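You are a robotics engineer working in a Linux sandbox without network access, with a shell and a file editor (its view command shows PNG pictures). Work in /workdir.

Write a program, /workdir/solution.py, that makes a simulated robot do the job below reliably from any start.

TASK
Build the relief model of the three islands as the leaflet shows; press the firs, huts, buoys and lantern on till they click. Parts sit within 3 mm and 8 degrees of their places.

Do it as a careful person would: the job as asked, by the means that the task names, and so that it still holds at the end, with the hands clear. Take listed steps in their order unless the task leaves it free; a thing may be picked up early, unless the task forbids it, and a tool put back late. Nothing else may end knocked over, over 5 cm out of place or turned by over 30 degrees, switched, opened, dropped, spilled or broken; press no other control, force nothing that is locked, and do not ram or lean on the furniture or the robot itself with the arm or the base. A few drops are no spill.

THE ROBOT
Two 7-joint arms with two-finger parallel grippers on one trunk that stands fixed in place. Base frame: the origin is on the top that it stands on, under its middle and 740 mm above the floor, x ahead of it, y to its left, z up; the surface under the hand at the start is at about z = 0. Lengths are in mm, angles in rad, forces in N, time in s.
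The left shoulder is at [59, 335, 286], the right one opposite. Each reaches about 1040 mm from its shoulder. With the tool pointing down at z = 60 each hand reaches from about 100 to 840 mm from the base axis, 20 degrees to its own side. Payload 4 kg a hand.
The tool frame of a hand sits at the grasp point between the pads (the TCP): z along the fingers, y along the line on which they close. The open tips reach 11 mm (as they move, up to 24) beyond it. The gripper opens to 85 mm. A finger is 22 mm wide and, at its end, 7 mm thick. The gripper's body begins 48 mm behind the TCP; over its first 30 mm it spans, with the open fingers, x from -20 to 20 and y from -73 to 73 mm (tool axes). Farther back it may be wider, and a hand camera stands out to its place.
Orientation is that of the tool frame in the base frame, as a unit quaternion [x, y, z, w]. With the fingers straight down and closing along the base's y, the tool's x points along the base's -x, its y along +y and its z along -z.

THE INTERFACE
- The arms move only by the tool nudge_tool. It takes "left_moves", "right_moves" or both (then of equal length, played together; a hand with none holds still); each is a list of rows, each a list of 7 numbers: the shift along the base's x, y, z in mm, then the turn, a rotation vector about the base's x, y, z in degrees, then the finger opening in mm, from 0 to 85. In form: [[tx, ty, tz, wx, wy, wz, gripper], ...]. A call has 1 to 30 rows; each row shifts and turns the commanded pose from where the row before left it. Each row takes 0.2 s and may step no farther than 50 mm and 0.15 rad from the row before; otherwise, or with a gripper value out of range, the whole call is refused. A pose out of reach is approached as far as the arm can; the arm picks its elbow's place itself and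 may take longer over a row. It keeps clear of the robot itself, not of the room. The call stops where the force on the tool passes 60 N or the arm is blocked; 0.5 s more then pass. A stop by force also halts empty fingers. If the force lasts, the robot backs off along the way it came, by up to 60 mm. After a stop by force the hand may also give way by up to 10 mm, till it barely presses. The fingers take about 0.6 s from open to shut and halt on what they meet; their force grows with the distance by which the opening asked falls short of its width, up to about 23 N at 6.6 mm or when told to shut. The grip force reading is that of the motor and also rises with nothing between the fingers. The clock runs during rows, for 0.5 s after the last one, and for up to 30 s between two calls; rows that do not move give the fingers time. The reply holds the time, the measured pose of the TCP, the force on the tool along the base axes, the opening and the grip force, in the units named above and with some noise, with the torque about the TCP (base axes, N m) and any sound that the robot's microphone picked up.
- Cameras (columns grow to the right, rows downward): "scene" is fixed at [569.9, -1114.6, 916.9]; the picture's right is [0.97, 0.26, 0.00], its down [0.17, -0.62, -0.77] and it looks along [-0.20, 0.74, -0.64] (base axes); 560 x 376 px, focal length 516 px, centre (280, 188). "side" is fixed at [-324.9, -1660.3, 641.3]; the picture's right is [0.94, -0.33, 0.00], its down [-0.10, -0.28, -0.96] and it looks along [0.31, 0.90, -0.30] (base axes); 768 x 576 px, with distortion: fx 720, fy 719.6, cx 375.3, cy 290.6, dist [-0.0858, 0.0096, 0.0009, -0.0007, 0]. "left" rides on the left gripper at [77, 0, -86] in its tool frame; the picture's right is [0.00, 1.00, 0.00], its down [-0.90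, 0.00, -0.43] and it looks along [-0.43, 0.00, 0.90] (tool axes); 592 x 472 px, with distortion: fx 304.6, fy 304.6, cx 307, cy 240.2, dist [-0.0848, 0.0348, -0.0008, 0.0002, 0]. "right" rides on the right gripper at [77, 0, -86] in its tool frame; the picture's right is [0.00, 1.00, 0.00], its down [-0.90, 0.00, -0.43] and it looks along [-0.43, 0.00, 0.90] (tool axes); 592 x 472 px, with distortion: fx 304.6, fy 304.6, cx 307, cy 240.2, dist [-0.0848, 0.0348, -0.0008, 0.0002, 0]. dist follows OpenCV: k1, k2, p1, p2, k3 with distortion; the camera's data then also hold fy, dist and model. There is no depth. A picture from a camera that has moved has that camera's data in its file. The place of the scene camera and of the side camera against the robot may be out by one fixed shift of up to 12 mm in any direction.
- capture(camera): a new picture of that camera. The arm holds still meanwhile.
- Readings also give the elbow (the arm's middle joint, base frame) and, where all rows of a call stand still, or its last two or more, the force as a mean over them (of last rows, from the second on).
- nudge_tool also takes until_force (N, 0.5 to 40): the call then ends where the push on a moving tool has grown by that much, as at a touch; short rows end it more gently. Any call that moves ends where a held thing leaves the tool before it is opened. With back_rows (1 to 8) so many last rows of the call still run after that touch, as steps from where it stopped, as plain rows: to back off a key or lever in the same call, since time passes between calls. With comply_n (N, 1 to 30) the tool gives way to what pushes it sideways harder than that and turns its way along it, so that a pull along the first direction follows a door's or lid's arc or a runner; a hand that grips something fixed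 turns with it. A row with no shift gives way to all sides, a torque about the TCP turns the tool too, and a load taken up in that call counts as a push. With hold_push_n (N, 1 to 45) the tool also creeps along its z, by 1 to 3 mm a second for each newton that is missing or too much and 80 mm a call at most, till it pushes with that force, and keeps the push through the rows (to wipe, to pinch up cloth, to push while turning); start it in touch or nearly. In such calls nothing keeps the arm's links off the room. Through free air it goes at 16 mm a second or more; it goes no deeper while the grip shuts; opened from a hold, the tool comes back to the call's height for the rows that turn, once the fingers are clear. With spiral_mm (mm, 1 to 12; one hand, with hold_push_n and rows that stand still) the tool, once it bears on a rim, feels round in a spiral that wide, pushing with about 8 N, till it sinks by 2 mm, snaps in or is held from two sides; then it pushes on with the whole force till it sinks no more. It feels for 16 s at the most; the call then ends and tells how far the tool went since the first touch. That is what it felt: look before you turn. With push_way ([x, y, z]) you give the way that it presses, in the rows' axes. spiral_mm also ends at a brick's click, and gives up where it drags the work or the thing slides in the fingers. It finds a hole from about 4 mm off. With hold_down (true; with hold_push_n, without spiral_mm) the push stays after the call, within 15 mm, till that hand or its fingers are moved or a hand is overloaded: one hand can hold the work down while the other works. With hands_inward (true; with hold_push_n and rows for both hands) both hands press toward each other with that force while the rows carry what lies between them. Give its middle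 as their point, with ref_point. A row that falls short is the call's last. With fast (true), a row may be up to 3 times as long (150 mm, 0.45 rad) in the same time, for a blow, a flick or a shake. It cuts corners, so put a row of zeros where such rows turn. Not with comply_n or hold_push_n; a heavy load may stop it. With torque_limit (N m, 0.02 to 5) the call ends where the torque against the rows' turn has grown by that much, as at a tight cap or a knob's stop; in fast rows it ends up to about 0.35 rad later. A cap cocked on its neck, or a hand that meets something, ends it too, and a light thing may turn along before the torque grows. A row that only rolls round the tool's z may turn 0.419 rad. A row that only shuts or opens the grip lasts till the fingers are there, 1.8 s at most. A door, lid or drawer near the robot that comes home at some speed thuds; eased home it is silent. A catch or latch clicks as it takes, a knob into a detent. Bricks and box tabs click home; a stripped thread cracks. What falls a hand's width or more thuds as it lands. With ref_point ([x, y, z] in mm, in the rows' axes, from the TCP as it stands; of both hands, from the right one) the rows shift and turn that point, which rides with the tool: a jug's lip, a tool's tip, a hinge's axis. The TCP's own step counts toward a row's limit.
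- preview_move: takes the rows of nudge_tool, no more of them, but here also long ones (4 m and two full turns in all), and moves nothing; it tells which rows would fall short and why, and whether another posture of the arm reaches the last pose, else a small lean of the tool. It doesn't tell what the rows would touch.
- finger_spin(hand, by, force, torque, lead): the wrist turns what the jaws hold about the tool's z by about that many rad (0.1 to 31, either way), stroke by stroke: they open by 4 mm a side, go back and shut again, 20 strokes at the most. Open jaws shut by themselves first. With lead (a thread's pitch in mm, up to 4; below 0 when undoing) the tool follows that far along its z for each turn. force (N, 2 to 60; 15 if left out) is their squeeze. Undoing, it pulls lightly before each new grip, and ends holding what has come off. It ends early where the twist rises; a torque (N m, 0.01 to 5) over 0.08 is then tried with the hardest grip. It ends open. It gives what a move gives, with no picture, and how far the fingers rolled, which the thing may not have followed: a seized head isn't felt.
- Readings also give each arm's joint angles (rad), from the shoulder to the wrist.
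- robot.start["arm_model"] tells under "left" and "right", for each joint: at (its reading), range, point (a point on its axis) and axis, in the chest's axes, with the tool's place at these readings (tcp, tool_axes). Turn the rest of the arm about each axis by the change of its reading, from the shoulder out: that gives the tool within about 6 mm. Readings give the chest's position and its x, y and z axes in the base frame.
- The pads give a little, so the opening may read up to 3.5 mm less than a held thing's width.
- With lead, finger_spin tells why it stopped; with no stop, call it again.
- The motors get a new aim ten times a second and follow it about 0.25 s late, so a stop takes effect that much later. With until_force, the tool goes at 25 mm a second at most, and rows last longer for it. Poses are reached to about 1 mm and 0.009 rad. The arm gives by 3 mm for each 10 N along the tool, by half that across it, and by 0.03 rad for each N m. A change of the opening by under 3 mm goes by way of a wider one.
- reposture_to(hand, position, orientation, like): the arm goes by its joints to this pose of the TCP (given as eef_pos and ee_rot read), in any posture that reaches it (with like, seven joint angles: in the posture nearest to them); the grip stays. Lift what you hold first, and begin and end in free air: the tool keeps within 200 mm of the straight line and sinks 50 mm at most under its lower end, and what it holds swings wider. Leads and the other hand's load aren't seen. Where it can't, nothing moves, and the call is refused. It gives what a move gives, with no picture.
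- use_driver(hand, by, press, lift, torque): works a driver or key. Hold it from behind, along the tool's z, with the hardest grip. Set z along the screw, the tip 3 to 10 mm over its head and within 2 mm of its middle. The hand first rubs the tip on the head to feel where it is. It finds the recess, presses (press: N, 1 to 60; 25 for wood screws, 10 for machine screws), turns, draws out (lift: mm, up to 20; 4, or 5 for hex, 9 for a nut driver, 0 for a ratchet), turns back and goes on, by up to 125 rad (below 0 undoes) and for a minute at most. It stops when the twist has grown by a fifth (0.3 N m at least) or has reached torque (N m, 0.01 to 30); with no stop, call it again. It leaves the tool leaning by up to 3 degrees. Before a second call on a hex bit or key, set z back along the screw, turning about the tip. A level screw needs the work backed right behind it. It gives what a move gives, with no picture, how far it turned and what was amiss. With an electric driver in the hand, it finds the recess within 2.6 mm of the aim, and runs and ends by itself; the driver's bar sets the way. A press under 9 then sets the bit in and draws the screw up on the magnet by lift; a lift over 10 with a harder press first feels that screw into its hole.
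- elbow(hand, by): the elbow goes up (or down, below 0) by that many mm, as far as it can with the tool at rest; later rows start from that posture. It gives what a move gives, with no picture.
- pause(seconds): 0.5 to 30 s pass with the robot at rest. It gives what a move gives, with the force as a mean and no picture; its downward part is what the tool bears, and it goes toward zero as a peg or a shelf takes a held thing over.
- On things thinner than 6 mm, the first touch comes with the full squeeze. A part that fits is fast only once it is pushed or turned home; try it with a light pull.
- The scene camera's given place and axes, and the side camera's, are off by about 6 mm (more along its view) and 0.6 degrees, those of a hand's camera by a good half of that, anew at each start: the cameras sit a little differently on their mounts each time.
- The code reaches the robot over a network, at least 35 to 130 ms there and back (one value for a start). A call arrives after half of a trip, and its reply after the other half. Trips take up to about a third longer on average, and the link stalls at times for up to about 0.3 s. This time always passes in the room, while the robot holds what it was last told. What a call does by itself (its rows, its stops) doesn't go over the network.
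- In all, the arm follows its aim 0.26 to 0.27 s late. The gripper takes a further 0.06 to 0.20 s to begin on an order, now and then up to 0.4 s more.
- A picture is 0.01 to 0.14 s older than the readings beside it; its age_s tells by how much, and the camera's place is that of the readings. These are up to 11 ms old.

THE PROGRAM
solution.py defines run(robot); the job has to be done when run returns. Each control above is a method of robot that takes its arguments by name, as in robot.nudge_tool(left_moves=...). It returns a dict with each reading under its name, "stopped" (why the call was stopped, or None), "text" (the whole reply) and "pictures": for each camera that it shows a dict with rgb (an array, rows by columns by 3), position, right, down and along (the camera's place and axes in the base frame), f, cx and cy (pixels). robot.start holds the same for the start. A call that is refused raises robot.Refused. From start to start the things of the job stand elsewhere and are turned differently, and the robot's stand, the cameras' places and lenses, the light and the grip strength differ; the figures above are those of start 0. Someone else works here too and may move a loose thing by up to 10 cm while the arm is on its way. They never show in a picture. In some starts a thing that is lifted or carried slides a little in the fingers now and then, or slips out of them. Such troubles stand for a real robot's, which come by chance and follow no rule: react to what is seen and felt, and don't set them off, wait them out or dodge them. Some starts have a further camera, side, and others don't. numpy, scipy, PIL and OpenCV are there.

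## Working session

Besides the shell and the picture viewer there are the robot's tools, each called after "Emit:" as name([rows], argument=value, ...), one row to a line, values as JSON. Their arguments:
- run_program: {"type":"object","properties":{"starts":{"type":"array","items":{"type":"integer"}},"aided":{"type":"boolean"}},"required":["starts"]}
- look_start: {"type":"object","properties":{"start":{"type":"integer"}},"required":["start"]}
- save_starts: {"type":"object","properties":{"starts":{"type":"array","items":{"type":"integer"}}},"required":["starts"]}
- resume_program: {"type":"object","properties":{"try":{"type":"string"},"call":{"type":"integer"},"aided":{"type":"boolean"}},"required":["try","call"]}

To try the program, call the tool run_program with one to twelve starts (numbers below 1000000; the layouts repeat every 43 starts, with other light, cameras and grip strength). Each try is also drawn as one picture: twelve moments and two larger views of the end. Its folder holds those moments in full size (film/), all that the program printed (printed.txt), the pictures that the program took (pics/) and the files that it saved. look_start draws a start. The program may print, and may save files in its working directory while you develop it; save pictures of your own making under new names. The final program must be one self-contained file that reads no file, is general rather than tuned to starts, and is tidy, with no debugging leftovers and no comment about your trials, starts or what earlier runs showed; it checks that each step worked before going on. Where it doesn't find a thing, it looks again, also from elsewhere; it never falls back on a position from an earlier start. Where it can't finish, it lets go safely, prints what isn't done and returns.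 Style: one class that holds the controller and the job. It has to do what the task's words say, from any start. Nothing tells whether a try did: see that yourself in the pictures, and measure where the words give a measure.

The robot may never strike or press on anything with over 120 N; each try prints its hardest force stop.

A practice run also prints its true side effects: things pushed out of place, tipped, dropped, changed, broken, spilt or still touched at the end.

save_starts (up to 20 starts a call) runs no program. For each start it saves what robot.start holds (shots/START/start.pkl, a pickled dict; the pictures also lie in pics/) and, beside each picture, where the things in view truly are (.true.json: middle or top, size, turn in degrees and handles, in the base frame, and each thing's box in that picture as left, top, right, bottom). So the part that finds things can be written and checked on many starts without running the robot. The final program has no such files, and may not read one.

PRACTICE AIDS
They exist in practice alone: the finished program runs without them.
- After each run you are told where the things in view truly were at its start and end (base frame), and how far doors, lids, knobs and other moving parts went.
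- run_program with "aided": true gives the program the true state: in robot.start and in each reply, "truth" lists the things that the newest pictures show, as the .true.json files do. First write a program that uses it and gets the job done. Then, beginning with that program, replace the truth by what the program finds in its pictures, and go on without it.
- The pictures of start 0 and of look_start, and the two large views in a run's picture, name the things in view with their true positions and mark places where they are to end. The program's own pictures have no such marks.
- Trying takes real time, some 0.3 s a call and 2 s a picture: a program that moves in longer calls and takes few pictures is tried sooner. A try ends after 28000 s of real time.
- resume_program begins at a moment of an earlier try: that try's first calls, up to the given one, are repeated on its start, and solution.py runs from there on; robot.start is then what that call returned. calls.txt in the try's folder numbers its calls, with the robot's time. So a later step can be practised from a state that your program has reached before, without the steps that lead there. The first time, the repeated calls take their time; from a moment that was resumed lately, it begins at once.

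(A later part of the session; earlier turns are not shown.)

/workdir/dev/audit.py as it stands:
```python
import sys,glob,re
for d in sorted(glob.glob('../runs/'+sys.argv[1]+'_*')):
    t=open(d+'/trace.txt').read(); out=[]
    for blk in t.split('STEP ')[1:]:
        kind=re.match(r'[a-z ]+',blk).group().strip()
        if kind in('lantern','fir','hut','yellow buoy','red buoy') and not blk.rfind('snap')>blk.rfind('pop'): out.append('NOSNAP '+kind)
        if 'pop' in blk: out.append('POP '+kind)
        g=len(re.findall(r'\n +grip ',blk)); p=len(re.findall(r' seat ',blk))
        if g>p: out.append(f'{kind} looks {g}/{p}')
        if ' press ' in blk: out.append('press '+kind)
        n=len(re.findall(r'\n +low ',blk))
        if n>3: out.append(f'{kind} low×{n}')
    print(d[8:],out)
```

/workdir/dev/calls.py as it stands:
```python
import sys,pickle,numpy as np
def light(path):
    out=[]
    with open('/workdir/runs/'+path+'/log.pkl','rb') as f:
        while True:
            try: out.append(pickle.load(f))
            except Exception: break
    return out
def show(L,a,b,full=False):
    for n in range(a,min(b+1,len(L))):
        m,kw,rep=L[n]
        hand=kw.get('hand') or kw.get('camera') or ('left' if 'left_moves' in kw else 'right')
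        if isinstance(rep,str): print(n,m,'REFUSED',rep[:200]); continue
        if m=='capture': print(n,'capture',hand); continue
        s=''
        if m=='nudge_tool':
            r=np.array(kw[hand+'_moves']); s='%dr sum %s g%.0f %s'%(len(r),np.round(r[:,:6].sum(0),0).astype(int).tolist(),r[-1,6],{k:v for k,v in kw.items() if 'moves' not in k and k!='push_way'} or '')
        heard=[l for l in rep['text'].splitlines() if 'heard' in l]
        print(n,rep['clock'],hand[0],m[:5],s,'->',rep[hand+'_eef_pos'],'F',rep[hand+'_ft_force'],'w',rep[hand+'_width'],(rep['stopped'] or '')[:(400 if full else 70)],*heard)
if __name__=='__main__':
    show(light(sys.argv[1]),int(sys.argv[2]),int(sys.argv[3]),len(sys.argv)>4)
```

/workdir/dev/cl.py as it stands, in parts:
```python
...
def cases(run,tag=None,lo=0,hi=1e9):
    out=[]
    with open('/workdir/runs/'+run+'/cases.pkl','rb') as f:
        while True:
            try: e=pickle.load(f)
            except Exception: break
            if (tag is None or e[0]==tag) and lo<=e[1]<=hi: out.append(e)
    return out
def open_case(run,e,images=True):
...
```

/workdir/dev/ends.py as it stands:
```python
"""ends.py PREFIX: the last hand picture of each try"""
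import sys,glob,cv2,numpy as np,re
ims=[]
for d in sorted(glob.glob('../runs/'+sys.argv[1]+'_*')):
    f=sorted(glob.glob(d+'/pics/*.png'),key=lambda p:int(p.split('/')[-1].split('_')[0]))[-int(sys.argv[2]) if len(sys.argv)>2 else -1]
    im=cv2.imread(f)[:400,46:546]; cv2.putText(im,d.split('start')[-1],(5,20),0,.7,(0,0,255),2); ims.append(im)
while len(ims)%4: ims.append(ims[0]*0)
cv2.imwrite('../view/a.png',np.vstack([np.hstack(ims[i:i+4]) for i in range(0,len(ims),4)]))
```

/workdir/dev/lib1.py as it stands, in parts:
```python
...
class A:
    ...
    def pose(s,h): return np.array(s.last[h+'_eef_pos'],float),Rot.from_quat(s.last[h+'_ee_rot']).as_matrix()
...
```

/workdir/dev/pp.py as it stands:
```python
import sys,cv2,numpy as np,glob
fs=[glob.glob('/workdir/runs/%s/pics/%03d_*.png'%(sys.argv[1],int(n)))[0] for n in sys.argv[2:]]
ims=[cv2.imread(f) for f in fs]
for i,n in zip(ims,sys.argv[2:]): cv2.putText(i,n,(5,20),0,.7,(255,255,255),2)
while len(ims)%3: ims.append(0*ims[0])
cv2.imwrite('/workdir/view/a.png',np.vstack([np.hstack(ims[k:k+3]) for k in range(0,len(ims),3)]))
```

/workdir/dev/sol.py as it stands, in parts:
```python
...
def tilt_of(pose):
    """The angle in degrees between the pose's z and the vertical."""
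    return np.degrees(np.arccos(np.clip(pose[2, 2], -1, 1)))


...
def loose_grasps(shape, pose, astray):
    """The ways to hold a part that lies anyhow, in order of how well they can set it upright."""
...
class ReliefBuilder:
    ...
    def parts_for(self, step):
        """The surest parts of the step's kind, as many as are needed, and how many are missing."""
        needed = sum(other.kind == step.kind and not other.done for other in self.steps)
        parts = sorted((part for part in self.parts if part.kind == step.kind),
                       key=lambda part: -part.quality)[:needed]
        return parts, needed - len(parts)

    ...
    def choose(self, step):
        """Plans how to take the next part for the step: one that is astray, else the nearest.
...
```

Emit:
run_program(starts=[5023,5024,5025,5026,5027,5028,5029,5030,5031,5032,5033,5034])

```text
start 5023: the program ran to its end; ended at 916 s after 438 calls; force stops 0; side effects: none; picture: runs/036_start5023/film.png
truly, at the start (base frame, mm): blue sea board middle [337.0, 70.0, 52.0], turned -89.0 degrees; long sand layer middle [240.0, -176.0, 6.0], turned -90.0 degrees; long meadow layer middle [479.0, 90.0, 6.0], turned -91.0 degrees; long forest layer middle [440.0, 409.0, 6.0], turned -7.0 degrees; long hilltop layer middle [265.0, 356.0, 6.0], turned 11.0 degrees; round sand layer middle [126.0, 179.0, 6.0], turned -159.0 degrees; round meadow layer middle [412.0, -211.0, 6.0], turned 92.0 degrees; round rock layer middle [158.0, -48.0, 6.0], turned 164.0 degrees; oval sand layer middle [487.0, 246.0, 6.0], turned -84.0 degrees; oval meadow layer middle [515.0, -76.0, 6.0], turned -89.0 degrees; lighthouse tower middle [132.0, -139.0, 22.0], turned -72.0 degrees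; orange model boat middle [309.0, 467.0, 10.0], turned -68.0 degrees; purple model boat middle [416.0, 292.0, 10.0], turned 3.0 degrees; model fir middle [116.0, 84.0, 19.0], turned -11.0 degrees; model fir middle [463.0, 462.0, 19.0], turned 179.0 degrees; model fir middle [343.0, -210.0, 19.0], turned -51.0 degrees
truly, at the end (base frame, mm): blue sea board middle [337.0, 69.0, 52.0], turned -88.0 degrees; long sand layer middle [383.0, 109.0, 24.0], turned -78.0 degrees; long meadow layer middle [383.0, 107.0, 35.0], turned -79.0 degrees; long forest layer middle [380.0, 124.0, 46.0], turned -79.0 degrees; long hilltop layer middle [380.0, 125.0, 57.0], turned -79.0 degrees; round sand layer middle [328.0, -20.0, 24.0], turned -26.0 degrees; round meadow layer middle [328.0, -20.0, 35.0], turned -27.0 degrees; round rock layer middle [329.0, -20.0, 46.0], turned -26.0 degrees; oval sand layer middle [286.0, 135.0, 24.0], turned -97.0 degrees; oval meadow layer middle [286.0, 135.0, 35.0], turned -96.0 degrees; lighthouse tower middle [338.0, -24.0, 73.0], turned 128.0 degrees; orange model boat middle [273.0, 39.0, 28.0], turned -76.0 degrees; purple model boat middle [411.0, -27.0, 28.0], turned 84.0 degrees; model fir middle [384.0, 107.0, 82.0], turned -149.0 degrees; model fir middle [376.0, 143.0, 82.0], turned 107.0 degrees; model fir middle [393.0, 62.0, 59.0], turned 64.0 degrees
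2 setbacks; The model is built. real 697 cpu 39

start 5024: the program ran to its end; ended at 1011 s after 498 calls; force stops 0; side effects: none; picture: runs/036_start5024/film.png
truly, at the start (base frame, mm): blue sea board middle [323.0, -119.0, 52.0], turned -90.0 degrees; long sand layer middle [259.0, -365.0, 6.0], turned -98.0 degrees; long meadow layer middle [469.0, -114.0, 6.0], turned -87.0 degrees; long forest layer middle [373.0, 89.0, 6.0], turned 102.0 degrees; long hilltop layer middle [483.0, 164.0, 6.0], turned -165.0 degrees; round sand layer middle [162.0, -64.0, 6.0], turned -95.0 degrees; round meadow layer middle [345.0, -378.0, 6.0], turned 90.0 degrees; round rock layer middle [457.0, -434.0, 6.0], turned -157.0 degrees; oval sand layer middle [462.0, 42.0, 6.0], turned -89.0 degrees; oval meadow layer middle [507.0, -262.0, 6.0], turned -93.0 degrees; lighthouse tower middle [464.0, -498.0, 22.0], turned -22.0 degrees; orange model boat middle [134.0, 71.0, 10.0], turned -138.0 degrees; purple model boat middle [351.0, 301.0, 10.0], turned 12.0 degrees; model fir middle [308.0, -521.0, 19.0], turned -116.0 degrees; model fir middle [310.0, 171.0, 19.0], turned 95.0 degrees; model fir middle [433.0, -348.0, 19.0], turned -128.0 degrees
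truly, at the end (base frame, mm): blue sea board middle [324.0, -120.0, 52.0], turned -91.0 degrees; long sand layer middle [371.0, -82.0, 24.0], turned -81.0 degrees; long meadow layer middle [371.0, -83.0, 35.0], turned -81.0 degrees; long forest layer middle [368.0, -66.0, 46.0], turned -81.0 degrees; long hilltop layer middle [369.0, -65.0, 57.0], turned -81.0 degrees; round sand layer middle [310.0, -207.0, 24.0], turned -29.0 degrees; round meadow layer middle [312.0, -208.0, 35.0], turned -29.0 degrees; round rock layer middle [312.0, -208.0, 46.0], turned -28.0 degrees; oval sand layer middle [274.0, -51.0, 24.0], turned -99.0 degrees; oval meadow layer middle [275.0, -52.0, 35.0], turned -99.0 degrees; lighthouse tower middle [320.0, -212.0, 73.0], turned -110.0 degrees; orange model boat middle [258.0, -147.0, 28.0], turned -79.0 degrees; purple model boat middle [393.0, -218.0, 28.0], turned 82.0 degrees; model fir middle [365.0, -48.0, 82.0], turned 70.0 degrees; model fir middle [371.0, -83.0, 82.0], turned 103.0 degrees; model fir middle [379.0, -128.0, 59.0], turned -84.0 degrees
1 setbacks; The model is built. real 771 cpu 43

start 5025: the program ran to its end; ended at 1005 s after 471 calls; force stops 0; side effects: none; picture: runs/036_start5025/film.png
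truly, at the start (base frame, mm): blue sea board middle [282.0, -270.0, 52.0], turned -90.0 degrees; long sand layer middle [194.0, -519.0, 6.0], turned -89.0 degrees; long meadow layer middle [434.0, -263.0, 6.0], turned -84.0 degrees; long forest layer middle [181.0, -49.0, 6.0], turned 99.0 degrees; long hilltop layer middle [165.0, 124.0, 6.0], turned -115.0 degrees; round sand layer middle [35.0, -177.0, 6.0], turned -120.0 degrees; round meadow layer middle [447.0, -598.0, 6.0], turned -34.0 degrees; round rock layer middle [-17.0, -432.0, 6.0], turned -155.0 degrees; oval sand layer middle [431.0, -104.0, 6.0], turned -92.0 degrees; oval meadow layer middle [377.0, -474.0, 6.0], turned -80.0 degrees; lighthouse tower middle [257.0, -479.0, 22.0], turned 143.0 degrees; orange model boat middle [254.0, 45.0, 10.0], turned -134.0 degrees; purple model boat middle [353.0, -42.0, 10.0], turned 35.0 degrees; model fir middle [350.0, -619.0, 19.0], turned -123.0 degrees; model fir middle [545.0, -20.0, 19.0], turned 160.0 degrees; model fir middle [76.0, -652.0, 19.0], turned 63.0 degrees
truly, at the end (base frame, mm): blue sea board middle [282.0, -270.0, 52.0], turned -90.0 degrees; long sand layer middle [329.0, -233.0, 24.0], turned -80.0 degrees; long meadow layer middle [329.0, -234.0, 35.0], turned -80.0 degrees; long forest layer middle [326.0, -216.0, 46.0], turned -80.0 degrees; long hilltop layer middle [326.0, -215.0, 57.0], turned -80.0 degrees; round sand layer middle [270.0, -359.0, 24.0], turned -28.0 degrees; round meadow layer middle [271.0, -359.0, 35.0], turned -28.0 degrees; round rock layer middle [272.0, -359.0, 46.0], turned -27.0 degrees; oval sand layer middle [232.0, -203.0, 24.0], turned -98.0 degrees; oval meadow layer middle [232.0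, -203.0, 35.0], turned -98.0 degrees; lighthouse tower middle [280.0, -363.0, 73.0], turned 176.0 degrees; orange model boat middle [217.0, -300.0, 28.0], turned -78.0 degrees; purple model boat middle [353.0, -368.0, 28.0], turned 82.0 degrees; model fir middle [337.0, -279.0, 59.0], turned -83.0 degrees; model fir middle [329.0, -233.0, 82.0], turned 167.0 degrees; model fir middle [323.0, -198.0, 82.0], turned -69.0 degrees
2 setbacks; The model is built. real 706 cpu 47

start 5026: the program ran to its end; ended at 936 s after 439 calls; force stops 0; side effects: none; picture: runs/036_start5026/film.png
truly, at the start (base frame, mm): blue sea board middle [320.0, -123.0, 52.0], turned -92.0 degrees; long sand layer middle [118.0, -116.0, 6.0], turned 117.0 degrees; long meadow layer middle [468.0, -121.0, 6.0], turned -96.0 degrees; long forest layer middle [559.0, 214.0, 6.0], turned -73.0 degrees; long hilltop layer middle [370.0, 137.0, 6.0], turned -30.0 degrees; round sand layer middle [172.0, 97.0, 6.0], turned 11.0 degrees; round meadow layer middle [219.0, -417.0, 6.0], turned -102.0 degrees; round rock layer middle [411.0, -426.0, 6.0], turned -13.0 degrees; oval sand layer middle [503.0, 33.0, 6.0], turned -90.0 degrees; oval meadow layer middle [489.0, -294.0, 6.0], turned -72.0 degrees; lighthouse tower middle [363.0, -359.0, 22.0], turned -149.0 degrees; orange model boat middle [489.0, 123.0, 10.0], turned -167.0 degrees; purple model boat middle [263.0, 241.0, 10.0], turned 39.0 degrees; model fir middle [366.0, -603.0, 19.0], turned 18.0 degrees; model fir middle [141.0, 27.0, 19.0], turned 63.0 degrees; model fir middle [284.0, -355.0, 19.0], turned -174.0 degrees
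truly, at the end (base frame, mm): blue sea board middle [319.0, -122.0, 52.0], turned -92.0 degrees; long sand layer middle [367.0, -85.0, 24.0], turned -82.0 degrees; long meadow layer middle [367.0, -87.0, 35.0], turned -82.0 degrees; long forest layer middle [365.0, -70.0, 46.0], turned -82.0 degrees; long hilltop layer middle [365.0, -69.0, 57.0], turned -82.0 degrees; round sand layer middle [305.0, -210.0, 24.0], turned -30.0 degrees; round meadow layer middle [306.0, -211.0, 35.0], turned -29.0 degrees; round rock layer middle [307.0, -211.0, 46.0], turned -30.0 degrees; oval sand layer middle [271.0, -53.0, 24.0], turned -99.0 degrees; oval meadow layer middle [272.0, -54.0, 35.0], turned -100.0 degrees; lighthouse tower middle [314.0, -215.0, 73.0], turned 54.0 degrees; orange model boat middle [253.0, -149.0, 28.0], turned -80.0 degrees; purple model boat middle [386.0, -222.0, 28.0], turned 80.0 degrees; model fir middle [362.0, -51.0, 82.0], turned -146.0 degrees; model fir middle [374.0, -132.0, 59.0], turned -87.0 degrees; model hut middle [268.0, -74.0, 54.0], turned -90.0 degrees
2 setbacks; The model is built. real 698 cpu 34

start 5027: the program ran to its end; ended at 987 s after 459 calls; force stops 0; side effects: none; picture: runs/036_start5027/film.png
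truly, at the start (base frame, mm): blue sea board middle [332.0, -220.0, 52.0], turned -90.0 degrees; long sand layer middle [198.0, -517.0, 6.0], turned 176.0 degrees; long meadow layer middle [478.0, -209.0, 6.0], turned -84.0 degrees; long forest layer middle [267.0, 47.0, 6.0], turned -19.0 degrees; long hilltop layer middle [459.0, 203.0, 6.0], turned -175.0 degrees; round sand layer middle [456.0, 71.0, 6.0], turned 2.0 degrees; round meadow layer middle [589.0, -513.0, 6.0], turned -130.0 degrees; round rock layer middle [103.0, -226.0, 6.0], turned 13.0 degrees; oval sand layer middle [484.0, -60.0, 6.0], turned -91.0 degrees; oval meadow layer middle [472.0, -377.0, 6.0], turned -94.0 degrees; lighthouse tower middle [322.0, -436.0, 22.0], turned 60.0 degrees; orange model boat middle [324.0, -30.0, 10.0], turned -171.0 degrees; purple model boat middle [98.0, 190.0, 10.0], turned -157.0 degrees; model fir middle [138.0, -581.0, 19.0], turned 16.0 degrees; model fir middle [154.0, -31.0, 19.0], turned 121.0 degrees; model fir middle [382.0, -438.0, 19.0], turned -151.0 degrees
truly, at the end (base frame, mm): blue sea board middle [332.0, -220.0, 52.0], turned -90.0 degrees; long sand layer middle [379.0, -183.0, 24.0], turned -80.0 degrees; long meadow layer middle [380.0, -184.0, 35.0], turned -80.0 degrees; long forest layer middle [376.0, -166.0, 46.0], turned -80.0 degrees; long hilltop layer middle [376.0, -166.0, 57.0], turned -80.0 degrees; round sand layer middle [320.0, -308.0, 24.0], turned -28.0 degrees; round meadow layer middle [321.0, -309.0, 35.0], turned -28.0 degrees; round rock layer middle [322.0, -309.0, 46.0], turned -28.0 degrees; oval sand layer middle [282.0, -153.0, 24.0], turned -98.0 degrees; oval meadow layer middle [283.0, -154.0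, 35.0], turned -98.0 degrees; lighthouse tower middle [330.0, -313.0, 73.0], turned 114.0 degrees; orange model boat middle [267.0, -250.0, 28.0], turned -78.0 degrees; purple model boat middle [403.0, -318.0, 28.0], turned 82.0 degrees; model fir middle [373.0, -148.0, 82.0], turned 91.0 degrees; model fir middle [380.0, -183.0, 82.0], turned -120.0 degrees; model fir middle [387.0, -229.0, 59.0], turned -82.0 degrees
0 setbacks; The model is built. real 744 cpu 35

start 5028: the program ran to its end; ended at 959 s after 437 calls; force stops 0; side effects: none; picture: runs/036_start5028/film.png
truly, at the start (base frame, mm): blue sea board middle [341.0, -223.0, 52.0], turned -92.0 degrees; long sand layer middle [276.0, -488.0, 6.0], turned 59.0 degrees; long meadow layer middle [495.0, -208.0, 6.0], turned -93.0 degrees; long forest layer middle [146.0, -115.0, 6.0], turned -39.0 degrees; long hilltop layer middle [65.0, 106.0, 6.0], turned 53.0 degrees; round sand layer middle [488.0, 132.0, 6.0], turned 133.0 degrees; round meadow layer middle [557.0, -484.0, 6.0], turned -15.0 degrees; round rock layer middle [434.0, -472.0, 6.0], turned 169.0 degrees; oval sand layer middle [484.0, -60.0, 6.0], turned -91.0 degrees; oval meadow layer middle [500.0, -344.0, 6.0], turned -97.0 degrees; lighthouse tower middle [46.0, -461.0, 22.0], turned 3.0 degrees; orange model boat middle [309.0, 38.0, 10.0], turned 102.0 degrees; purple model boat middle [360.0, -49.0, 10.0], turned 174.0 degrees; model fir middle [151.0, -485.0, 19.0], turned -20.0 degrees; model fir middle [407.0, 0.0, 19.0], turned 151.0 degrees; model fir middle [317.0, -633.0, 19.0], turned 111.0 degrees
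truly, at the end (base frame, mm): blue sea board middle [341.0, -223.0, 52.0], turned -92.0 degrees; long sand layer middle [389.0, -187.0, 24.0], turned -82.0 degrees; long meadow layer middle [389.0, -189.0, 35.0], turned -82.0 degrees; long forest layer middle [387.0, -171.0, 46.0], turned -82.0 degrees; long hilltop layer middle [387.0, -170.0, 57.0], turned -83.0 degrees; round sand layer middle [325.0, -311.0, 24.0], turned -30.0 degrees; round meadow layer middle [326.0, -311.0, 35.0], turned -30.0 degrees; round rock layer middle [327.0, -312.0, 46.0], turned -29.0 degrees; oval sand layer middle [293.0, -154.0, 24.0], turned -100.0 degrees; oval meadow layer middle [294.0, -154.0, 35.0], turned -101.0 degrees; lighthouse tower middle [335.0, -316.0, 73.0], turned 135.0 degrees; orange model boat middle [274.0, -250.0, 28.0], turned -80.0 degrees; purple model boat middle [407.0, -324.0, 28.0], turned 80.0 degrees; model fir middle [395.0, -234.0, 59.0], turned 121.0 degrees; model fir middle [389.0, -188.0, 82.0], turned -164.0 degrees; model fir middle [384.0, -152.0, 82.0], turned -64.0 degrees
1 setbacks; The model is built. real 686 cpu 57

start 5029: the program ran to its end; ended at 992 s after 461 calls; force stops 0; side effects: none; picture: runs/036_start5029/film.png
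truly, at the start (base frame, mm): blue sea board middle [275.0, 54.0, 52.0], turned -90.0 degrees; long sand layer middle [218.0, -202.0, 6.0], turned -89.0 degrees; long meadow layer middle [447.0, 17.0, 6.0], turned -92.0 degrees; long forest layer middle [86.0, 41.0, 6.0], turned -88.0 degrees; long hilltop layer middle [64.0, 191.0, 6.0], turned -113.0 degrees; round sand layer middle [181.0, 316.0, 6.0], turned -162.0 degrees; round meadow layer middle [319.0, -200.0, 6.0], turned 76.0 degrees; round rock layer middle [148.0, -192.0, 6.0], turned 81.0 degrees; oval sand layer middle [432.0, 180.0, 6.0], turned -80.0 degrees; oval meadow layer middle [471.0, -297.0, 6.0], turned -121.0 degrees; lighthouse tower middle [114.0, -416.0, 22.0], turned -83.0 degrees; orange model boat middle [102.0, 513.0, 10.0], turned 87.0 degrees; purple model boat middle [368.0, 318.0, 10.0], turned -142.0 degrees; model fir middle [139.0, -58.0, 19.0], turned -53.0 degrees; model fir middle [300.0, 313.0, 19.0], turned -169.0 degrees; model fir middle [410.0, -130.0, 19.0], turned -116.0 degrees
truly, at the end (base frame, mm): blue sea board middle [275.0, 54.0, 52.0], turned -89.0 degrees; long sand layer middle [322.0, 93.0, 24.0], turned -80.0 degrees; long meadow layer middle [322.0, 91.0, 35.0], turned -79.0 degrees; long forest layer middle [319.0, 108.0, 46.0], turned -80.0 degrees; long hilltop layer middle [319.0, 109.0, 57.0], turned -80.0 degrees; round sand layer middle [264.0, -34.0, 24.0], turned -28.0 degrees; round meadow layer middle [265.0, -34.0, 35.0], turned -27.0 degrees; round rock layer middle [266.0, -35.0, 46.0], turned -27.0 degrees; oval sand layer middle [225.0, 122.0, 24.0], turned -98.0 degrees; oval meadow layer middle [225.0, 121.0, 35.0], turned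 -97.0 degrees; lighthouse tower middle [274.0, -39.0, 73.0], turned 71.0 degrees; orange model boat middle [210.0, 24.0, 28.0], turned -78.0 degrees; purple model boat middle [346.0, -43.0, 28.0], turned 83.0 degrees; model fir middle [330.0, 46.0, 59.0], turned -26.0 degrees; model fir middle [315.0, 127.0, 82.0], turned -165.0 degrees; model fir middle [322.0, 92.0, 82.0], turned -52.0 degrees
1 setbacks; The model is built. real 770 cpu 45

start 5030: the program ran to its end; ended at 807 s after 386 calls; force stops 0; side effects: none; picture: runs/036_start5030/film.png
truly, at the start (base frame, mm): blue sea board middle [332.0, -120.0, 52.0], turned -90.0 degrees; long sand layer middle [342.0, -551.0, 6.0], turned -111.0 degrees; long meadow layer middle [498.0, -123.0, 6.0], turned -91.0 degrees; long forest layer middle [546.0, 211.0, 6.0], turned -130.0 degrees; long hilltop layer middle [344.0, 117.0, 6.0], turned 71.0 degrees; round sand layer middle [213.0, 208.0, 6.0], turned -55.0 degrees; round meadow layer middle [135.0, -420.0, 6.0], turned -80.0 degrees; round rock layer middle [116.0, -184.0, 6.0], turned 68.0 degrees; oval sand layer middle [488.0, 37.0, 6.0], turned -97.0 degrees; oval meadow layer middle [414.0, -336.0, 6.0], turned -118.0 degrees; lighthouse tower middle [308.0, -430.0, 22.0], turned -169.0 degrees; orange model boat middle [403.0, 224.0, 10.0], turned 10.0 degrees; purple model boat middle [465.0, 146.0, 10.0], turned 114.0 degrees; model fir middle [324.0, -314.0, 19.0], turned -144.0 degrees; model fir middle [128.0, 188.0, 19.0], turned 109.0 degrees; model fir middle [273.0, -343.0, 19.0], turned -153.0 degrees
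truly, at the end (base frame, mm): blue sea board middle [332.0, -120.0, 52.0], turned -90.0 degrees; long sand layer middle [379.0, -82.0, 24.0], turned -80.0 degrees; long meadow layer middle [379.0, -83.0, 35.0], turned -80.0 degrees; long forest layer middle [376.0, -66.0, 46.0], turned -80.0 degrees; long hilltop layer middle [376.0, -66.0, 57.0], turned -80.0 degrees; round sand layer middle [320.0, -208.0, 24.0], turned -28.0 degrees; round meadow layer middle [321.0, -209.0, 35.0], turned -28.0 degrees; round rock layer middle [322.0, -209.0, 46.0], turned -28.0 degrees; oval sand layer middle [282.0, -52.0, 24.0], turned -98.0 degrees; oval meadow layer middle [282.0, -53.0, 35.0], turned -98.0 degrees; lighthouse tower middle [329.0, -213.0, 73.0], turned 33.0 degrees; orange model boat middle [267.0, -149.0, 28.0], turned -78.0 degrees; purple model boat middle [402.0, -218.0, 28.0], turned 82.0 degrees; model fir middle [387.0, -128.0, 59.0], turned -64.0 degrees; model fir middle [373.0, -48.0, 82.0], turned 47.0 degrees; model fir middle [379.0, -83.0, 82.0], turned -71.0 degrees
0 setbacks; The model is built. real 620 cpu 30

start 5031: the program ran to its end; ended at 986 s after 463 calls; force stops 0; side effects: none; picture: runs/036_start5031/film.png
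truly, at the start (base frame, mm): blue sea board middle [295.0, -132.0, 52.0], turned -91.0 degrees; long sand layer middle [247.0, -394.0, 6.0], turned -85.0 degrees; long meadow layer middle [457.0, -125.0, 6.0], turned -87.0 degrees; long forest layer middle [133.0, 38.0, 6.0], turned -138.0 degrees; long hilltop layer middle [412.0, 180.0, 6.0], turned -4.0 degrees; round sand layer middle [286.0, 107.0, 6.0], turned -150.0 degrees; round meadow layer middle [88.0, -206.0, 6.0], turned -112.0 degrees; round rock layer middle [451.0, -293.0, 6.0], turned -77.0 degrees; oval sand layer middle [456.0, 53.0, 6.0], turned -84.0 degrees; oval meadow layer middle [446.0, -487.0, 6.0], turned -140.0 degrees; lighthouse tower middle [138.0, -370.0, 22.0], turned -104.0 degrees; orange model boat middle [306.0, 299.0, 10.0], turned 165.0 degrees; purple model boat middle [86.0, 160.0, 10.0], turned -105.0 degrees; model fir middle [332.0, -450.0, 19.0], turned -133.0 degrees; model fir middle [211.0, 235.0, 19.0], turned -165.0 degrees; model fir middle [355.0, -382.0, 19.0], turned 135.0 degrees
truly, at the end (base frame, mm): blue sea board middle [295.0, -132.0, 52.0], turned -91.0 degrees; long sand layer middle [343.0, -95.0, 24.0], turned -81.0 degrees; long meadow layer middle [343.0, -96.0, 35.0], turned -82.0 degrees; long forest layer middle [340.0, -78.0, 46.0], turned -81.0 degrees; long hilltop layer middle [340.0, -78.0, 57.0], turned -81.0 degrees; round sand layer middle [280.0, -219.0, 24.0], turned -30.0 degrees; round meadow layer middle [281.0, -220.0, 35.0], turned -29.0 degrees; round rock layer middle [283.0, -220.0, 46.0], turned -29.0 degrees; oval sand layer middle [246.0, -63.0, 24.0], turned -99.0 degrees; oval meadow layer middle [247.0, -63.0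, 35.0], turned -100.0 degrees; lighthouse tower middle [290.0, -224.0, 73.0], turned 24.0 degrees; orange model boat middle [228.0, -159.0, 28.0], turned -79.0 degrees; purple model boat middle [362.0, -231.0, 28.0], turned 82.0 degrees; model fir middle [343.0, -96.0, 82.0], turned -24.0 degrees; model fir middle [337.0, -60.0, 82.0], turned -116.0 degrees; model fir middle [350.0, -141.0, 59.0], turned -154.0 degrees
1 setbacks; The model is built. real 772 cpu 35

start 5032: the program ran to its end; ended at 873 s after 418 calls; force stops 0; side effects: none; picture: runs/036_start5032/film.png
truly, at the start (base frame, mm): blue sea board middle [344.0, -30.0, 52.0], turned -91.0 degrees; long sand layer middle [312.0, -413.0, 6.0], turned -4.0 degrees; long meadow layer middle [489.0, -31.0, 6.0], turned -91.0 degrees; long forest layer middle [315.0, 160.0, 6.0], turned 175.0 degrees; long hilltop layer middle [503.0, 382.0, 6.0], turned 34.0 degrees; round sand layer middle [80.0, 207.0, 6.0], turned 27.0 degrees; round meadow layer middle [304.0, -253.0, 6.0], turned -98.0 degrees; round rock layer middle [552.0, -265.0, 6.0], turned -6.0 degrees; oval sand layer middle [487.0, 133.0, 6.0], turned -94.0 degrees; oval meadow layer middle [485.0, -169.0, 6.0], turned -94.0 degrees; lighthouse tower middle [191.0, -402.0, 22.0], turned -12.0 degrees; orange model boat middle [490.0, 224.0, 10.0], turned -19.0 degrees; purple model boat middle [224.0, 160.0, 10.0], turned 57.0 degrees; model fir middle [402.0, -243.0, 19.0], turned -150.0 degrees; model fir middle [190.0, 282.0, 19.0], turned 130.0 degrees; model fir middle [532.0, -408.0, 19.0], turned 43.0 degrees
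truly, at the end (base frame, mm): blue sea board middle [343.0, -30.0, 52.0], turned -92.0 degrees; long sand layer middle [391.0, 6.0, 24.0], turned -82.0 degrees; long meadow layer middle [392.0, 5.0, 35.0], turned -82.0 degrees; long forest layer middle [389.0, 23.0, 46.0], turned -82.0 degrees; long hilltop layer middle [389.0, 23.0, 57.0], turned -82.0 degrees; round sand layer middle [329.0, -117.0, 24.0], turned -30.0 degrees; round meadow layer middle [330.0, -118.0, 35.0], turned -30.0 degrees; round rock layer middle [330.0, -119.0, 46.0], turned -29.0 degrees; oval sand layer middle [296.0, 39.0, 24.0], turned -100.0 degrees; oval meadow layer middle [296.0, 38.0, 35.0], turned -99.0 degrees; lighthouse tower middle [338.0, -123.0, 73.0], turned 114.0 degrees; orange model boat middle [277.0, -57.0, 28.0], turned -80.0 degrees; purple model boat middle [410.0, -130.0, 28.0], turned 81.0 degrees; model fir middle [398.0, -40.0, 59.0], turned -83.0 degrees; model fir middle [392.0, 5.0, 82.0], turned 25.0 degrees; model fir middle [386.0, 41.0, 82.0], turned 92.0 degrees
0 setbacks; The model is built. real 703 cpu 33

start 5033: the program ran to its end; ended at 1085 s after 515 calls; force stops 0; side effects: none; picture: runs/036_start5033/film.png
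truly, at the start (base frame, mm): blue sea board middle [345.0, -204.0, 52.0], turned -90.0 degrees; long sand layer middle [281.0, -657.0, 6.0], turned -35.0 degrees; long meadow layer middle [491.0, -217.0, 6.0], turned -92.0 degrees; long forest layer middle [531.0, 80.0, 6.0], turned -9.0 degrees; long hilltop layer middle [135.0, 135.0, 6.0], turned -100.0 degrees; round sand layer middle [346.0, 51.0, 6.0], turned 179.0 degrees; round meadow layer middle [260.0, -524.0, 6.0], turned 15.0 degrees; round rock layer middle [463.0, -496.0, 6.0], turned 143.0 degrees; oval sand layer middle [487.0, -47.0, 6.0], turned -87.0 degrees; oval meadow layer middle [232.0, -409.0, 6.0], turned -173.0 degrees; lighthouse tower middle [391.0, -393.0, 22.0], turned 151.0 degrees; orange model boat middle [158.0, -282.0, 10.0], turned 153.0 degrees; purple model boat middle [210.0, -41.0, 10.0], turned 84.0 degrees; model fir middle [382.0, -524.0, 19.0], turned 129.0 degrees; model fir middle [249.0, 90.0, 19.0], turned 106.0 degrees; model fir middle [407.0, -624.0, 19.0], turned -93.0 degrees
truly, at the end (base frame, mm): blue sea board middle [345.0, -204.0, 52.0], turned -90.0 degrees; long sand layer middle [392.0, -165.0, 24.0], turned -80.0 degrees; long meadow layer middle [392.0, -167.0, 35.0], turned -80.0 degrees; long forest layer middle [389.0, -149.0, 46.0], turned -80.0 degrees; long hilltop layer middle [389.0, -149.0, 57.0], turned -80.0 degrees; round sand layer middle [332.0, -292.0, 24.0], turned -28.0 degrees; round meadow layer middle [334.0, -292.0, 35.0], turned -28.0 degrees; round rock layer middle [335.0, -293.0, 46.0], turned -27.0 degrees; oval sand layer middle [294.0, -136.0, 24.0], turned -98.0 degrees; oval meadow layer middle [295.0, -136.0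, 35.0], turned -98.0 degrees; lighthouse tower middle [342.0, -297.0, 73.0], turned 116.0 degrees; orange model boat middle [280.0, -232.0, 28.0], turned -78.0 degrees; purple model boat middle [415.0, -301.0, 28.0], turned 82.0 degrees; model fir middle [400.0, -212.0, 59.0], turned -177.0 degrees; model fir middle [392.0, -167.0, 82.0], turned 103.0 degrees; model fir middle [386.0, -131.0, 82.0], turned 94.0 degrees
1 setbacks; The model is built. real 797 cpu 43

start 5034: the program ran to its end; ended at 978 s after 469 calls; force stops 0; side effects: none; picture: runs/036_start5034/film.png
truly, at the start (base frame, mm): blue sea board middle [338.0, -226.0, 52.0], turned -90.0 degrees; long sand layer middle [326.0, -546.0, 6.0], turned 179.0 degrees; long meadow layer middle [480.0, -218.0, 6.0], turned -89.0 degrees; long forest layer middle [100.0, -12.0, 6.0], turned 115.0 degrees; long hilltop layer middle [358.0, 34.0, 6.0], turned 90.0 degrees; round sand layer middle [155.0, 150.0, 6.0], turned -29.0 degrees; round meadow layer middle [333.0, -451.0, 6.0], turned -107.0 degrees; round rock layer middle [443.0, -461.0, 6.0], turned 2.0 degrees; oval sand layer middle [484.0, -73.0, 6.0], turned -93.0 degrees; oval meadow layer middle [480.0, -368.0, 6.0], turned -89.0 degrees; lighthouse tower middle [134.0, -449.0, 22.0], turned -72.0 degrees; orange model boat middle [542.0, 55.0, 10.0], turned 154.0 degrees; purple model boat middle [265.0, 94.0, 10.0], turned -46.0 degrees; model fir middle [560.0, -508.0, 19.0], turned -174.0 degrees; model fir middle [382.0, -51.0, 19.0], turned -52.0 degrees; model fir middle [243.0, -489.0, 19.0], turned 86.0 degrees
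truly, at the end (base frame, mm): blue sea board middle [339.0, -226.0, 52.0], turned -90.0 degrees; long sand layer middle [386.0, -189.0, 24.0], turned -80.0 degrees; long meadow layer middle [386.0, -189.0, 35.0], turned -81.0 degrees; long forest layer middle [383.0, -172.0, 46.0], turned -80.0 degrees; long hilltop layer middle [383.0, -172.0, 57.0], turned -80.0 degrees; round sand layer middle [327.0, -314.0, 24.0], turned -29.0 degrees; round meadow layer middle [328.0, -315.0, 35.0], turned -28.0 degrees; round rock layer middle [329.0, -315.0, 46.0], turned -28.0 degrees; oval sand layer middle [289.0, -158.0, 24.0], turned -98.0 degrees; oval meadow layer middle [289.0, -159.0, 35.0], turned -98.0 degrees; lighthouse tower middle [336.0, -319.0, 73.0], turned 64.0 degrees; orange model boat middle [273.0, -255.0, 28.0], turned -78.0 degrees; purple model boat middle [409.0, -324.0, 28.0], turned 82.0 degrees; model fir middle [380.0, -154.0, 82.0], turned -41.0 degrees; model fir middle [386.0, -189.0, 82.0], turned -103.0 degrees; model fir middle [394.0, -235.0, 59.0], turned 175.0 degrees
1 setbacks; The model is built. real 747 cpu 42
```

```bash
cd /workdir; for d in runs/036_*; do echo "== $d"; grep -h "Setback" $d/trace.txt; done; cd dev; python3 audit.py 036
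```

```text
== runs/036_start5023
Setback: the fingers met something beside the long sand. 75.7 30
Setback: the oval meadow left the fingers. 266.2 123
== runs/036_start5024
Setback: the tower left the fingers. 508.1 251
== runs/036_start5025
Setback: the fingers did not close on the round meadow. 294.3 133
Setback: it found no way there; nothing moved. 761.7 361
== runs/036_start5026
Setback: the round meadow left the fingers. 329.9 138
Setback: the orange boat left the fingers. 888.9 413
== runs/036_start5027
== runs/036_start5028
Setback: the fingers did not close on the round sand. 217.3 81
== runs/036_start5029
Setback: the long forest left the fingers. 455.0 190
== runs/036_start5030
== runs/036_start5031
Setback: the fingers did not close on the oval meadow. 286.5 118
== runs/036_start5032
== runs/036_start5033
Setback: the fingers did not close on the long forest. 438.4 197
== runs/036_start5034
Setback: the right arm was stopped on its way. 569.6 269
036_start5023 []
036_start5024 ['press round meadow', 'round meadow low×11', 'fir looks 2/1']
036_start5025 []
036_start5026 []
036_start5027 []
036_start5028 []
036_start5029 []
036_start5030 []
036_start5031 ['press round meadow', 'round meadow low×12']
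036_start5032 ['tower looks 2/1']
036_start5033 ['press long forest']
036_start5034 ['tower looks 2/1']
```

```bash
cd /workdir/runs; s(){ awk "/STEP $2/{f=1;next} /STEP/{f=0} f" $1/trace.txt | cut -c1-130 | sed 's/np\.//g; s/False_/F/g; s/True_/T/g' | head -$3; echo; }; s 036_start5024 "round meadow" 16; s 036_start5031 "round meadow" 14; s 036_start5034 tower 30; cd ../dev;  python3 calls.py 036_start5034 264 272 | cut -c1-240; grep -n "STEP round meadow" ../runs/036_start5031/trace.txt ../runs/036_start5024/trace.txt; python3 ends.py 036
```

```text
    confirm 0.88 1.00 [-0.1  1.1 -0. ] 0.78
    plan right seat 5.61 [-17.    0.5  24.9] 7.00 7.00 [ 344.7 -377.7    5.5] 0.95
    pick [-0.2 -0.1 -0.9] -0.11
    grip 0.82 [-0.8  0.   0.1] 0.84 [-1.1  0.   0.4] 0.28 0.00
    board 0.84 0.22 [-0.   0.3] 0.85
    feel [ 1.8 -0.8  1. ] [ 2.4 -2.3  0.6] (F, F, False) [-0.2 -0.1 -0.5]
    low 61.60 [ 0.1 -0.7] [ 0.1 -0.2  0.9] 
    feel [ 2.2 -2.2  3.8] [ 1.7  6.2 -0.5] (T, T, False) [ 0.   0.2 -0.6]
    low 61.00 [ 0.3 -0.7] [-0.6 -1.3  0.5] 
    feel [-0.4 -0.9  2.7] [ 3.6  3.6 -1.2] (T, T, False) [ 0.   0.  -0.3]
    low 60.50 [ 0.3 -0.8] [-0.1 -1.4 -0.5] 
    feel [-2.7 -0.1  2.6] [ 0.1  3.9 -3.8] (T, T, False) [-0.1  0.  -0.5]
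    low 52.60 [ 0.1 -1. ] [-0.4 -0.9  0. ] 
    feel [-2.9  2.   0.9] [3.6 3.  2.1] (T, T, False) [ 0.3 -0.3 -1.1]
    low 38.40 [-0.3 -1.1] [0.  0.7 0.3] 
    feel [ 2.7 -0.8  1.2] [0.4 3.4 0.2] (T, T, False) [-0.4 -0.4 -1.6]

    confirm 0.86 1.00 [ 0.5 -0.4 -0. ] 0.77
    plan left seat 6.53 [-17.    0.5  24.9] 7.00 7.00 [  88.3 -206.7    5.5] 0.95
    pick [ 0.  -0.   0.5] -0.41
    grip 0.78 [-1.8  0.3  0.1] 0.84 [-1.9  0.4  0.2] 0.24 0.00
    board 0.87 0.21 [0.3 0.8] -0.02
    feel [ 0.3 -2.6  1.3] [-0.8 -1.7  1.6] (F, F, False) [ 0.  -0.1 -1.9]
    low 61.57 [ 0.6 -1.4] [ 1.6  0.2 -0.3] 
    feel [ 2.3 -0.4  1.9] [-0.2  1.7 -3.6] (T, T, False) [-0.1  0.1 -0.2]
    low 61.57 [ 0.6 -1.2] [ 1.  -0.6  1.5] 
    feel [0.2 0.5 3.2] [3.  4.  1.3] (T, T, False) [-0.1 -0.1 -0.4]
    low 61.17 [ 0.5 -1.4] [ 1.  -1.  -0.3] 
    feel [-1.8 -0.5  2.5] [4.9 7.3 0.1] (T, T, False) [ 0.1  0.  -0.4]
    low 60.67 [ 0.8 -1.6] [-0.5 -2.4  0.3] 
    feel [ 0.6 -3.   2.5] [5.  7.8 3.1] (T, T, False) [-0.1  0.  -0.1]

    confirm 0.90 1.00 [0.9 2.  0. ] 0.79
    plan right seat 4.00 [-5.1  0.  28.4] 22.00 22.00 [ 133.9 -449.4   22.2] 0.95
    pick [-0.4 -0.4 -0.3] -1.20
    grip 0.83 [-1.6 -0.  -0.3] 0.86 [-2.9 -0.1  1.2] 0.27 0.00
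    board 0.93 0.23 [0.3 0.3] -0.16
    grip 0.85 [ 0.3 -0.1 -0.3] 0.86 [-0.2 -0.1  0.1] 0.27 0.00
    board 0.88 0.24 [ 0.2 -0.1] -0.06
    feel [ 0.1 -0.1 -0.1] [-2.8  2.2  0.9] (F, F, False) [-0.3 -0.  -1.1]
    low 0.36 [ 0.2 -0. ] [-0.5 -0.8  0.6] 
    board 0.87 0.23 [-0.2 -0. ] 0.06
    seen 0.90 1.00 [ 0.1 -0.2 -0.2]

264 capture right
265 559.4 r repos  -> [382.4, -51.1, 67.5] F [0.5, -0.2, 0.6] w 36.2 
266 562.9 r nudge 15r sum [0, 0, -42, 0, 0, 0] g37 {'until_force': 4} -> [382.2, -51.1, 26.8] F [0.4, -0.4, -0.6] w 36.2 
267 564.3 r nudge 2r sum [0, 0, 0, 0, 0, 0] g0  -> [382.2, -51.0, 26.9] F [-0.2, -0.2, 1.1] w 20.8 
268 566.6 r nudge 9r sum [0, 0, 12, 0, 0, 0] g0 {'until_force': 10} -> [382.8, -50.9, 38.2] F [-0.5, -0.5, -0.2] w 20.8 
269 569.6 r nudge 19r sum [3, -138, 82, 0, 0, 34] g0  -> [449.7, -107.0, 59.2] F [0.6, -0.2, -0.4] w 20.3 stopped in row 10 (right hand): the held thing left the tool; the comm
270 571.9 r nudge 9r sum [0, 0, 12, 0, 0, 0] g0 {'until_force': 10} -> [448.9, -106.9, 71.2] F [0.5, -0.2, -0.2] w 19.1 
271 575.5 r nudge 9r sum [30, 87, -22, 0, 0, -4] g0  -> [478.7, -19.4, 49.9] F [0.0, 0.0, 1.1] w 18.8 
272 578.5 r nudge 11r sum [0, 0, -25, 0, 0, 0] g0 {'until_force': 3} -> [479.5, -18.7, 24.3] F [-0.1, -0.3, 0.7] w 18.2 stopped in row 11 (right hand): the force on the tool changed by as mu
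../runs/036_start5031/trace.txt:56:    STEP round meadow 327.30 139
../runs/036_start5024/trace.txt:52:    STEP round meadow 266.30 123
```

View /workdir/runs/036_start5026/film.png

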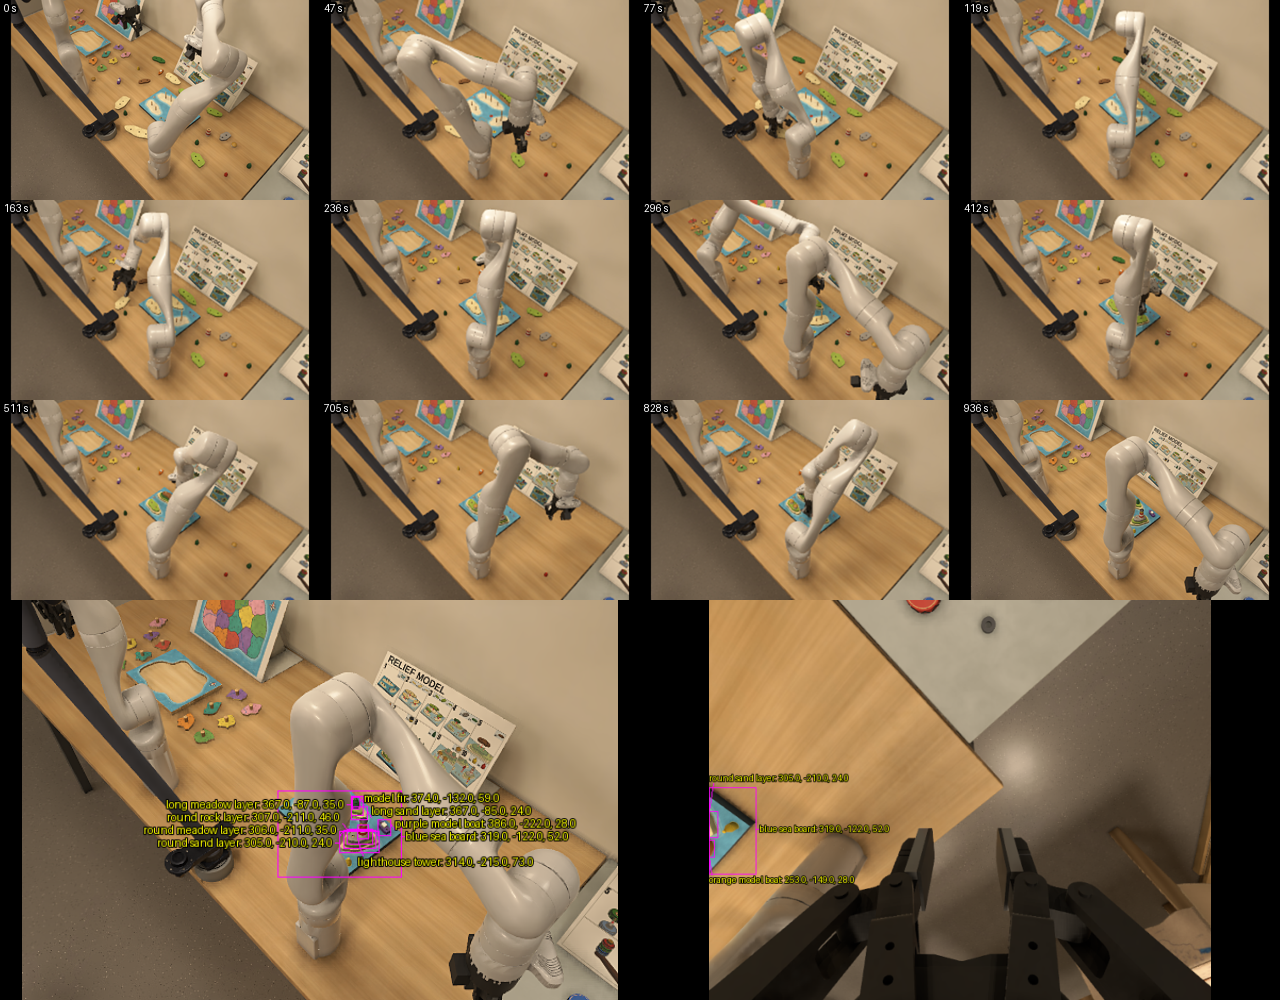

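```bash
cd /workdir/dev; cat > t2b.py <<'E'
from cl import *
import sys,glob,final_031 as old
np.set_printoptions(precision=1,suppress=True)
runs=sorted(p.split('/')[-2] for p in glob.glob('../runs/*/cases.pkl'))[::-1][int(sys.argv[1])::2]
new=sol.loose_grasps; n=0
for run in runs:
    last=None
    for e in cases(run,'choose'):
        try: b,d=open_case(run,e,False)
        except Exception as x: continue
        step=b.steps[d.step]
        ps=[p for p in b.parts_for(step)[0] if p.astray and not p.shape.turned]
        if not ps: continue
        if last is not None and np.linalg.norm(ps[0].middle-last)<4: continue
        last=ps[0].middle; out=[]; n+=1
        for f in (lambda s,p,a:old.loose_grasps(s,p),new):
            b,d=open_case(run,e,False); step=b.steps[d.step]; sol.loose_grasps=f
            try:
                p=b.choose(step); out.append(f'{p.purpose} c{p.cost:.1f} w{p.grasp.width:.0f} {p.grasp.pose[:3,1]}')
                if np.abs(p.grasp.pose[:3,1]).argmax()!=0: break
            except RuntimeError as x: out.append('NONE')
        if len(set(out))>1: print(run,e[1],step.kind,round(tilt_of(ps[0].pose)),' -> '.join(out),flush=True)
print(n,'cases')
E
(timeout 560 python3 t2b.py 0 > a.txt 2>&1 &); timeout 560 python3 t2b.py 1 > b.txt 2>&1; sleep 5; cat a.txt b.txt
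python3 - <<'E'
import cv2,glob,numpy as np,re
t=open('/workdir/runs/036_start5026/trace.txt').read()
ns=[int(m) for m in re.findall(r'STEP (?:hut|yellow buoy|purple boat) \S+ (\d+)',t)]
print(ns)
import subprocess; subprocess.run(['python3','pp.py','036_start5026',*map(str,[ns[0],ns[2],ns[3]])])
E
```

```text
029_start234 490 purple boat 89 relay c3.5 w12 [ 1.  0. -0.] -> relay c3.8 w46 [ 1.  0. -0.]
029_start234 565 orange boat 89 relay c8.7 w14 [-1.  -0.2 -0. ] -> relay c16.6 w46 [ 1. -0. -0.]
027_start221 502 orange boat 89 relay c4.1 w12 [ 1.  0. -0.] -> relay c4.4 w46 [ 1.  0. -0.]
027_start211 207 round meadow 22 relay c8.2 w72 [ 0.9 -0.5  0.1] -> relay c10.2 w49 [-0.3 -0.9  0.2]
027_start211 554 orange boat 83 relay c3.6 w12 [-1.  0.  0.] -> relay c4.6 w46 [-1.  0.  0.]
[305, 323, 343, 386]Traceback (most recent call last):
  File "/workdir/dev/pp.py", line 2, in <module>
    fs=[glob.glob('/workdir/runs/%s/pics/%03d_*.png'%(sys.argv[1],int(n)))[0] for n in sys.argv[2:]]
        ~~~~~~~~~~~~~~~~~~~~~~~~~~~~~~~~~~~~~~~~~~~~~~~~~~~~~~~~~~~~~~~~~~^^^
IndexError: list index out of range
```

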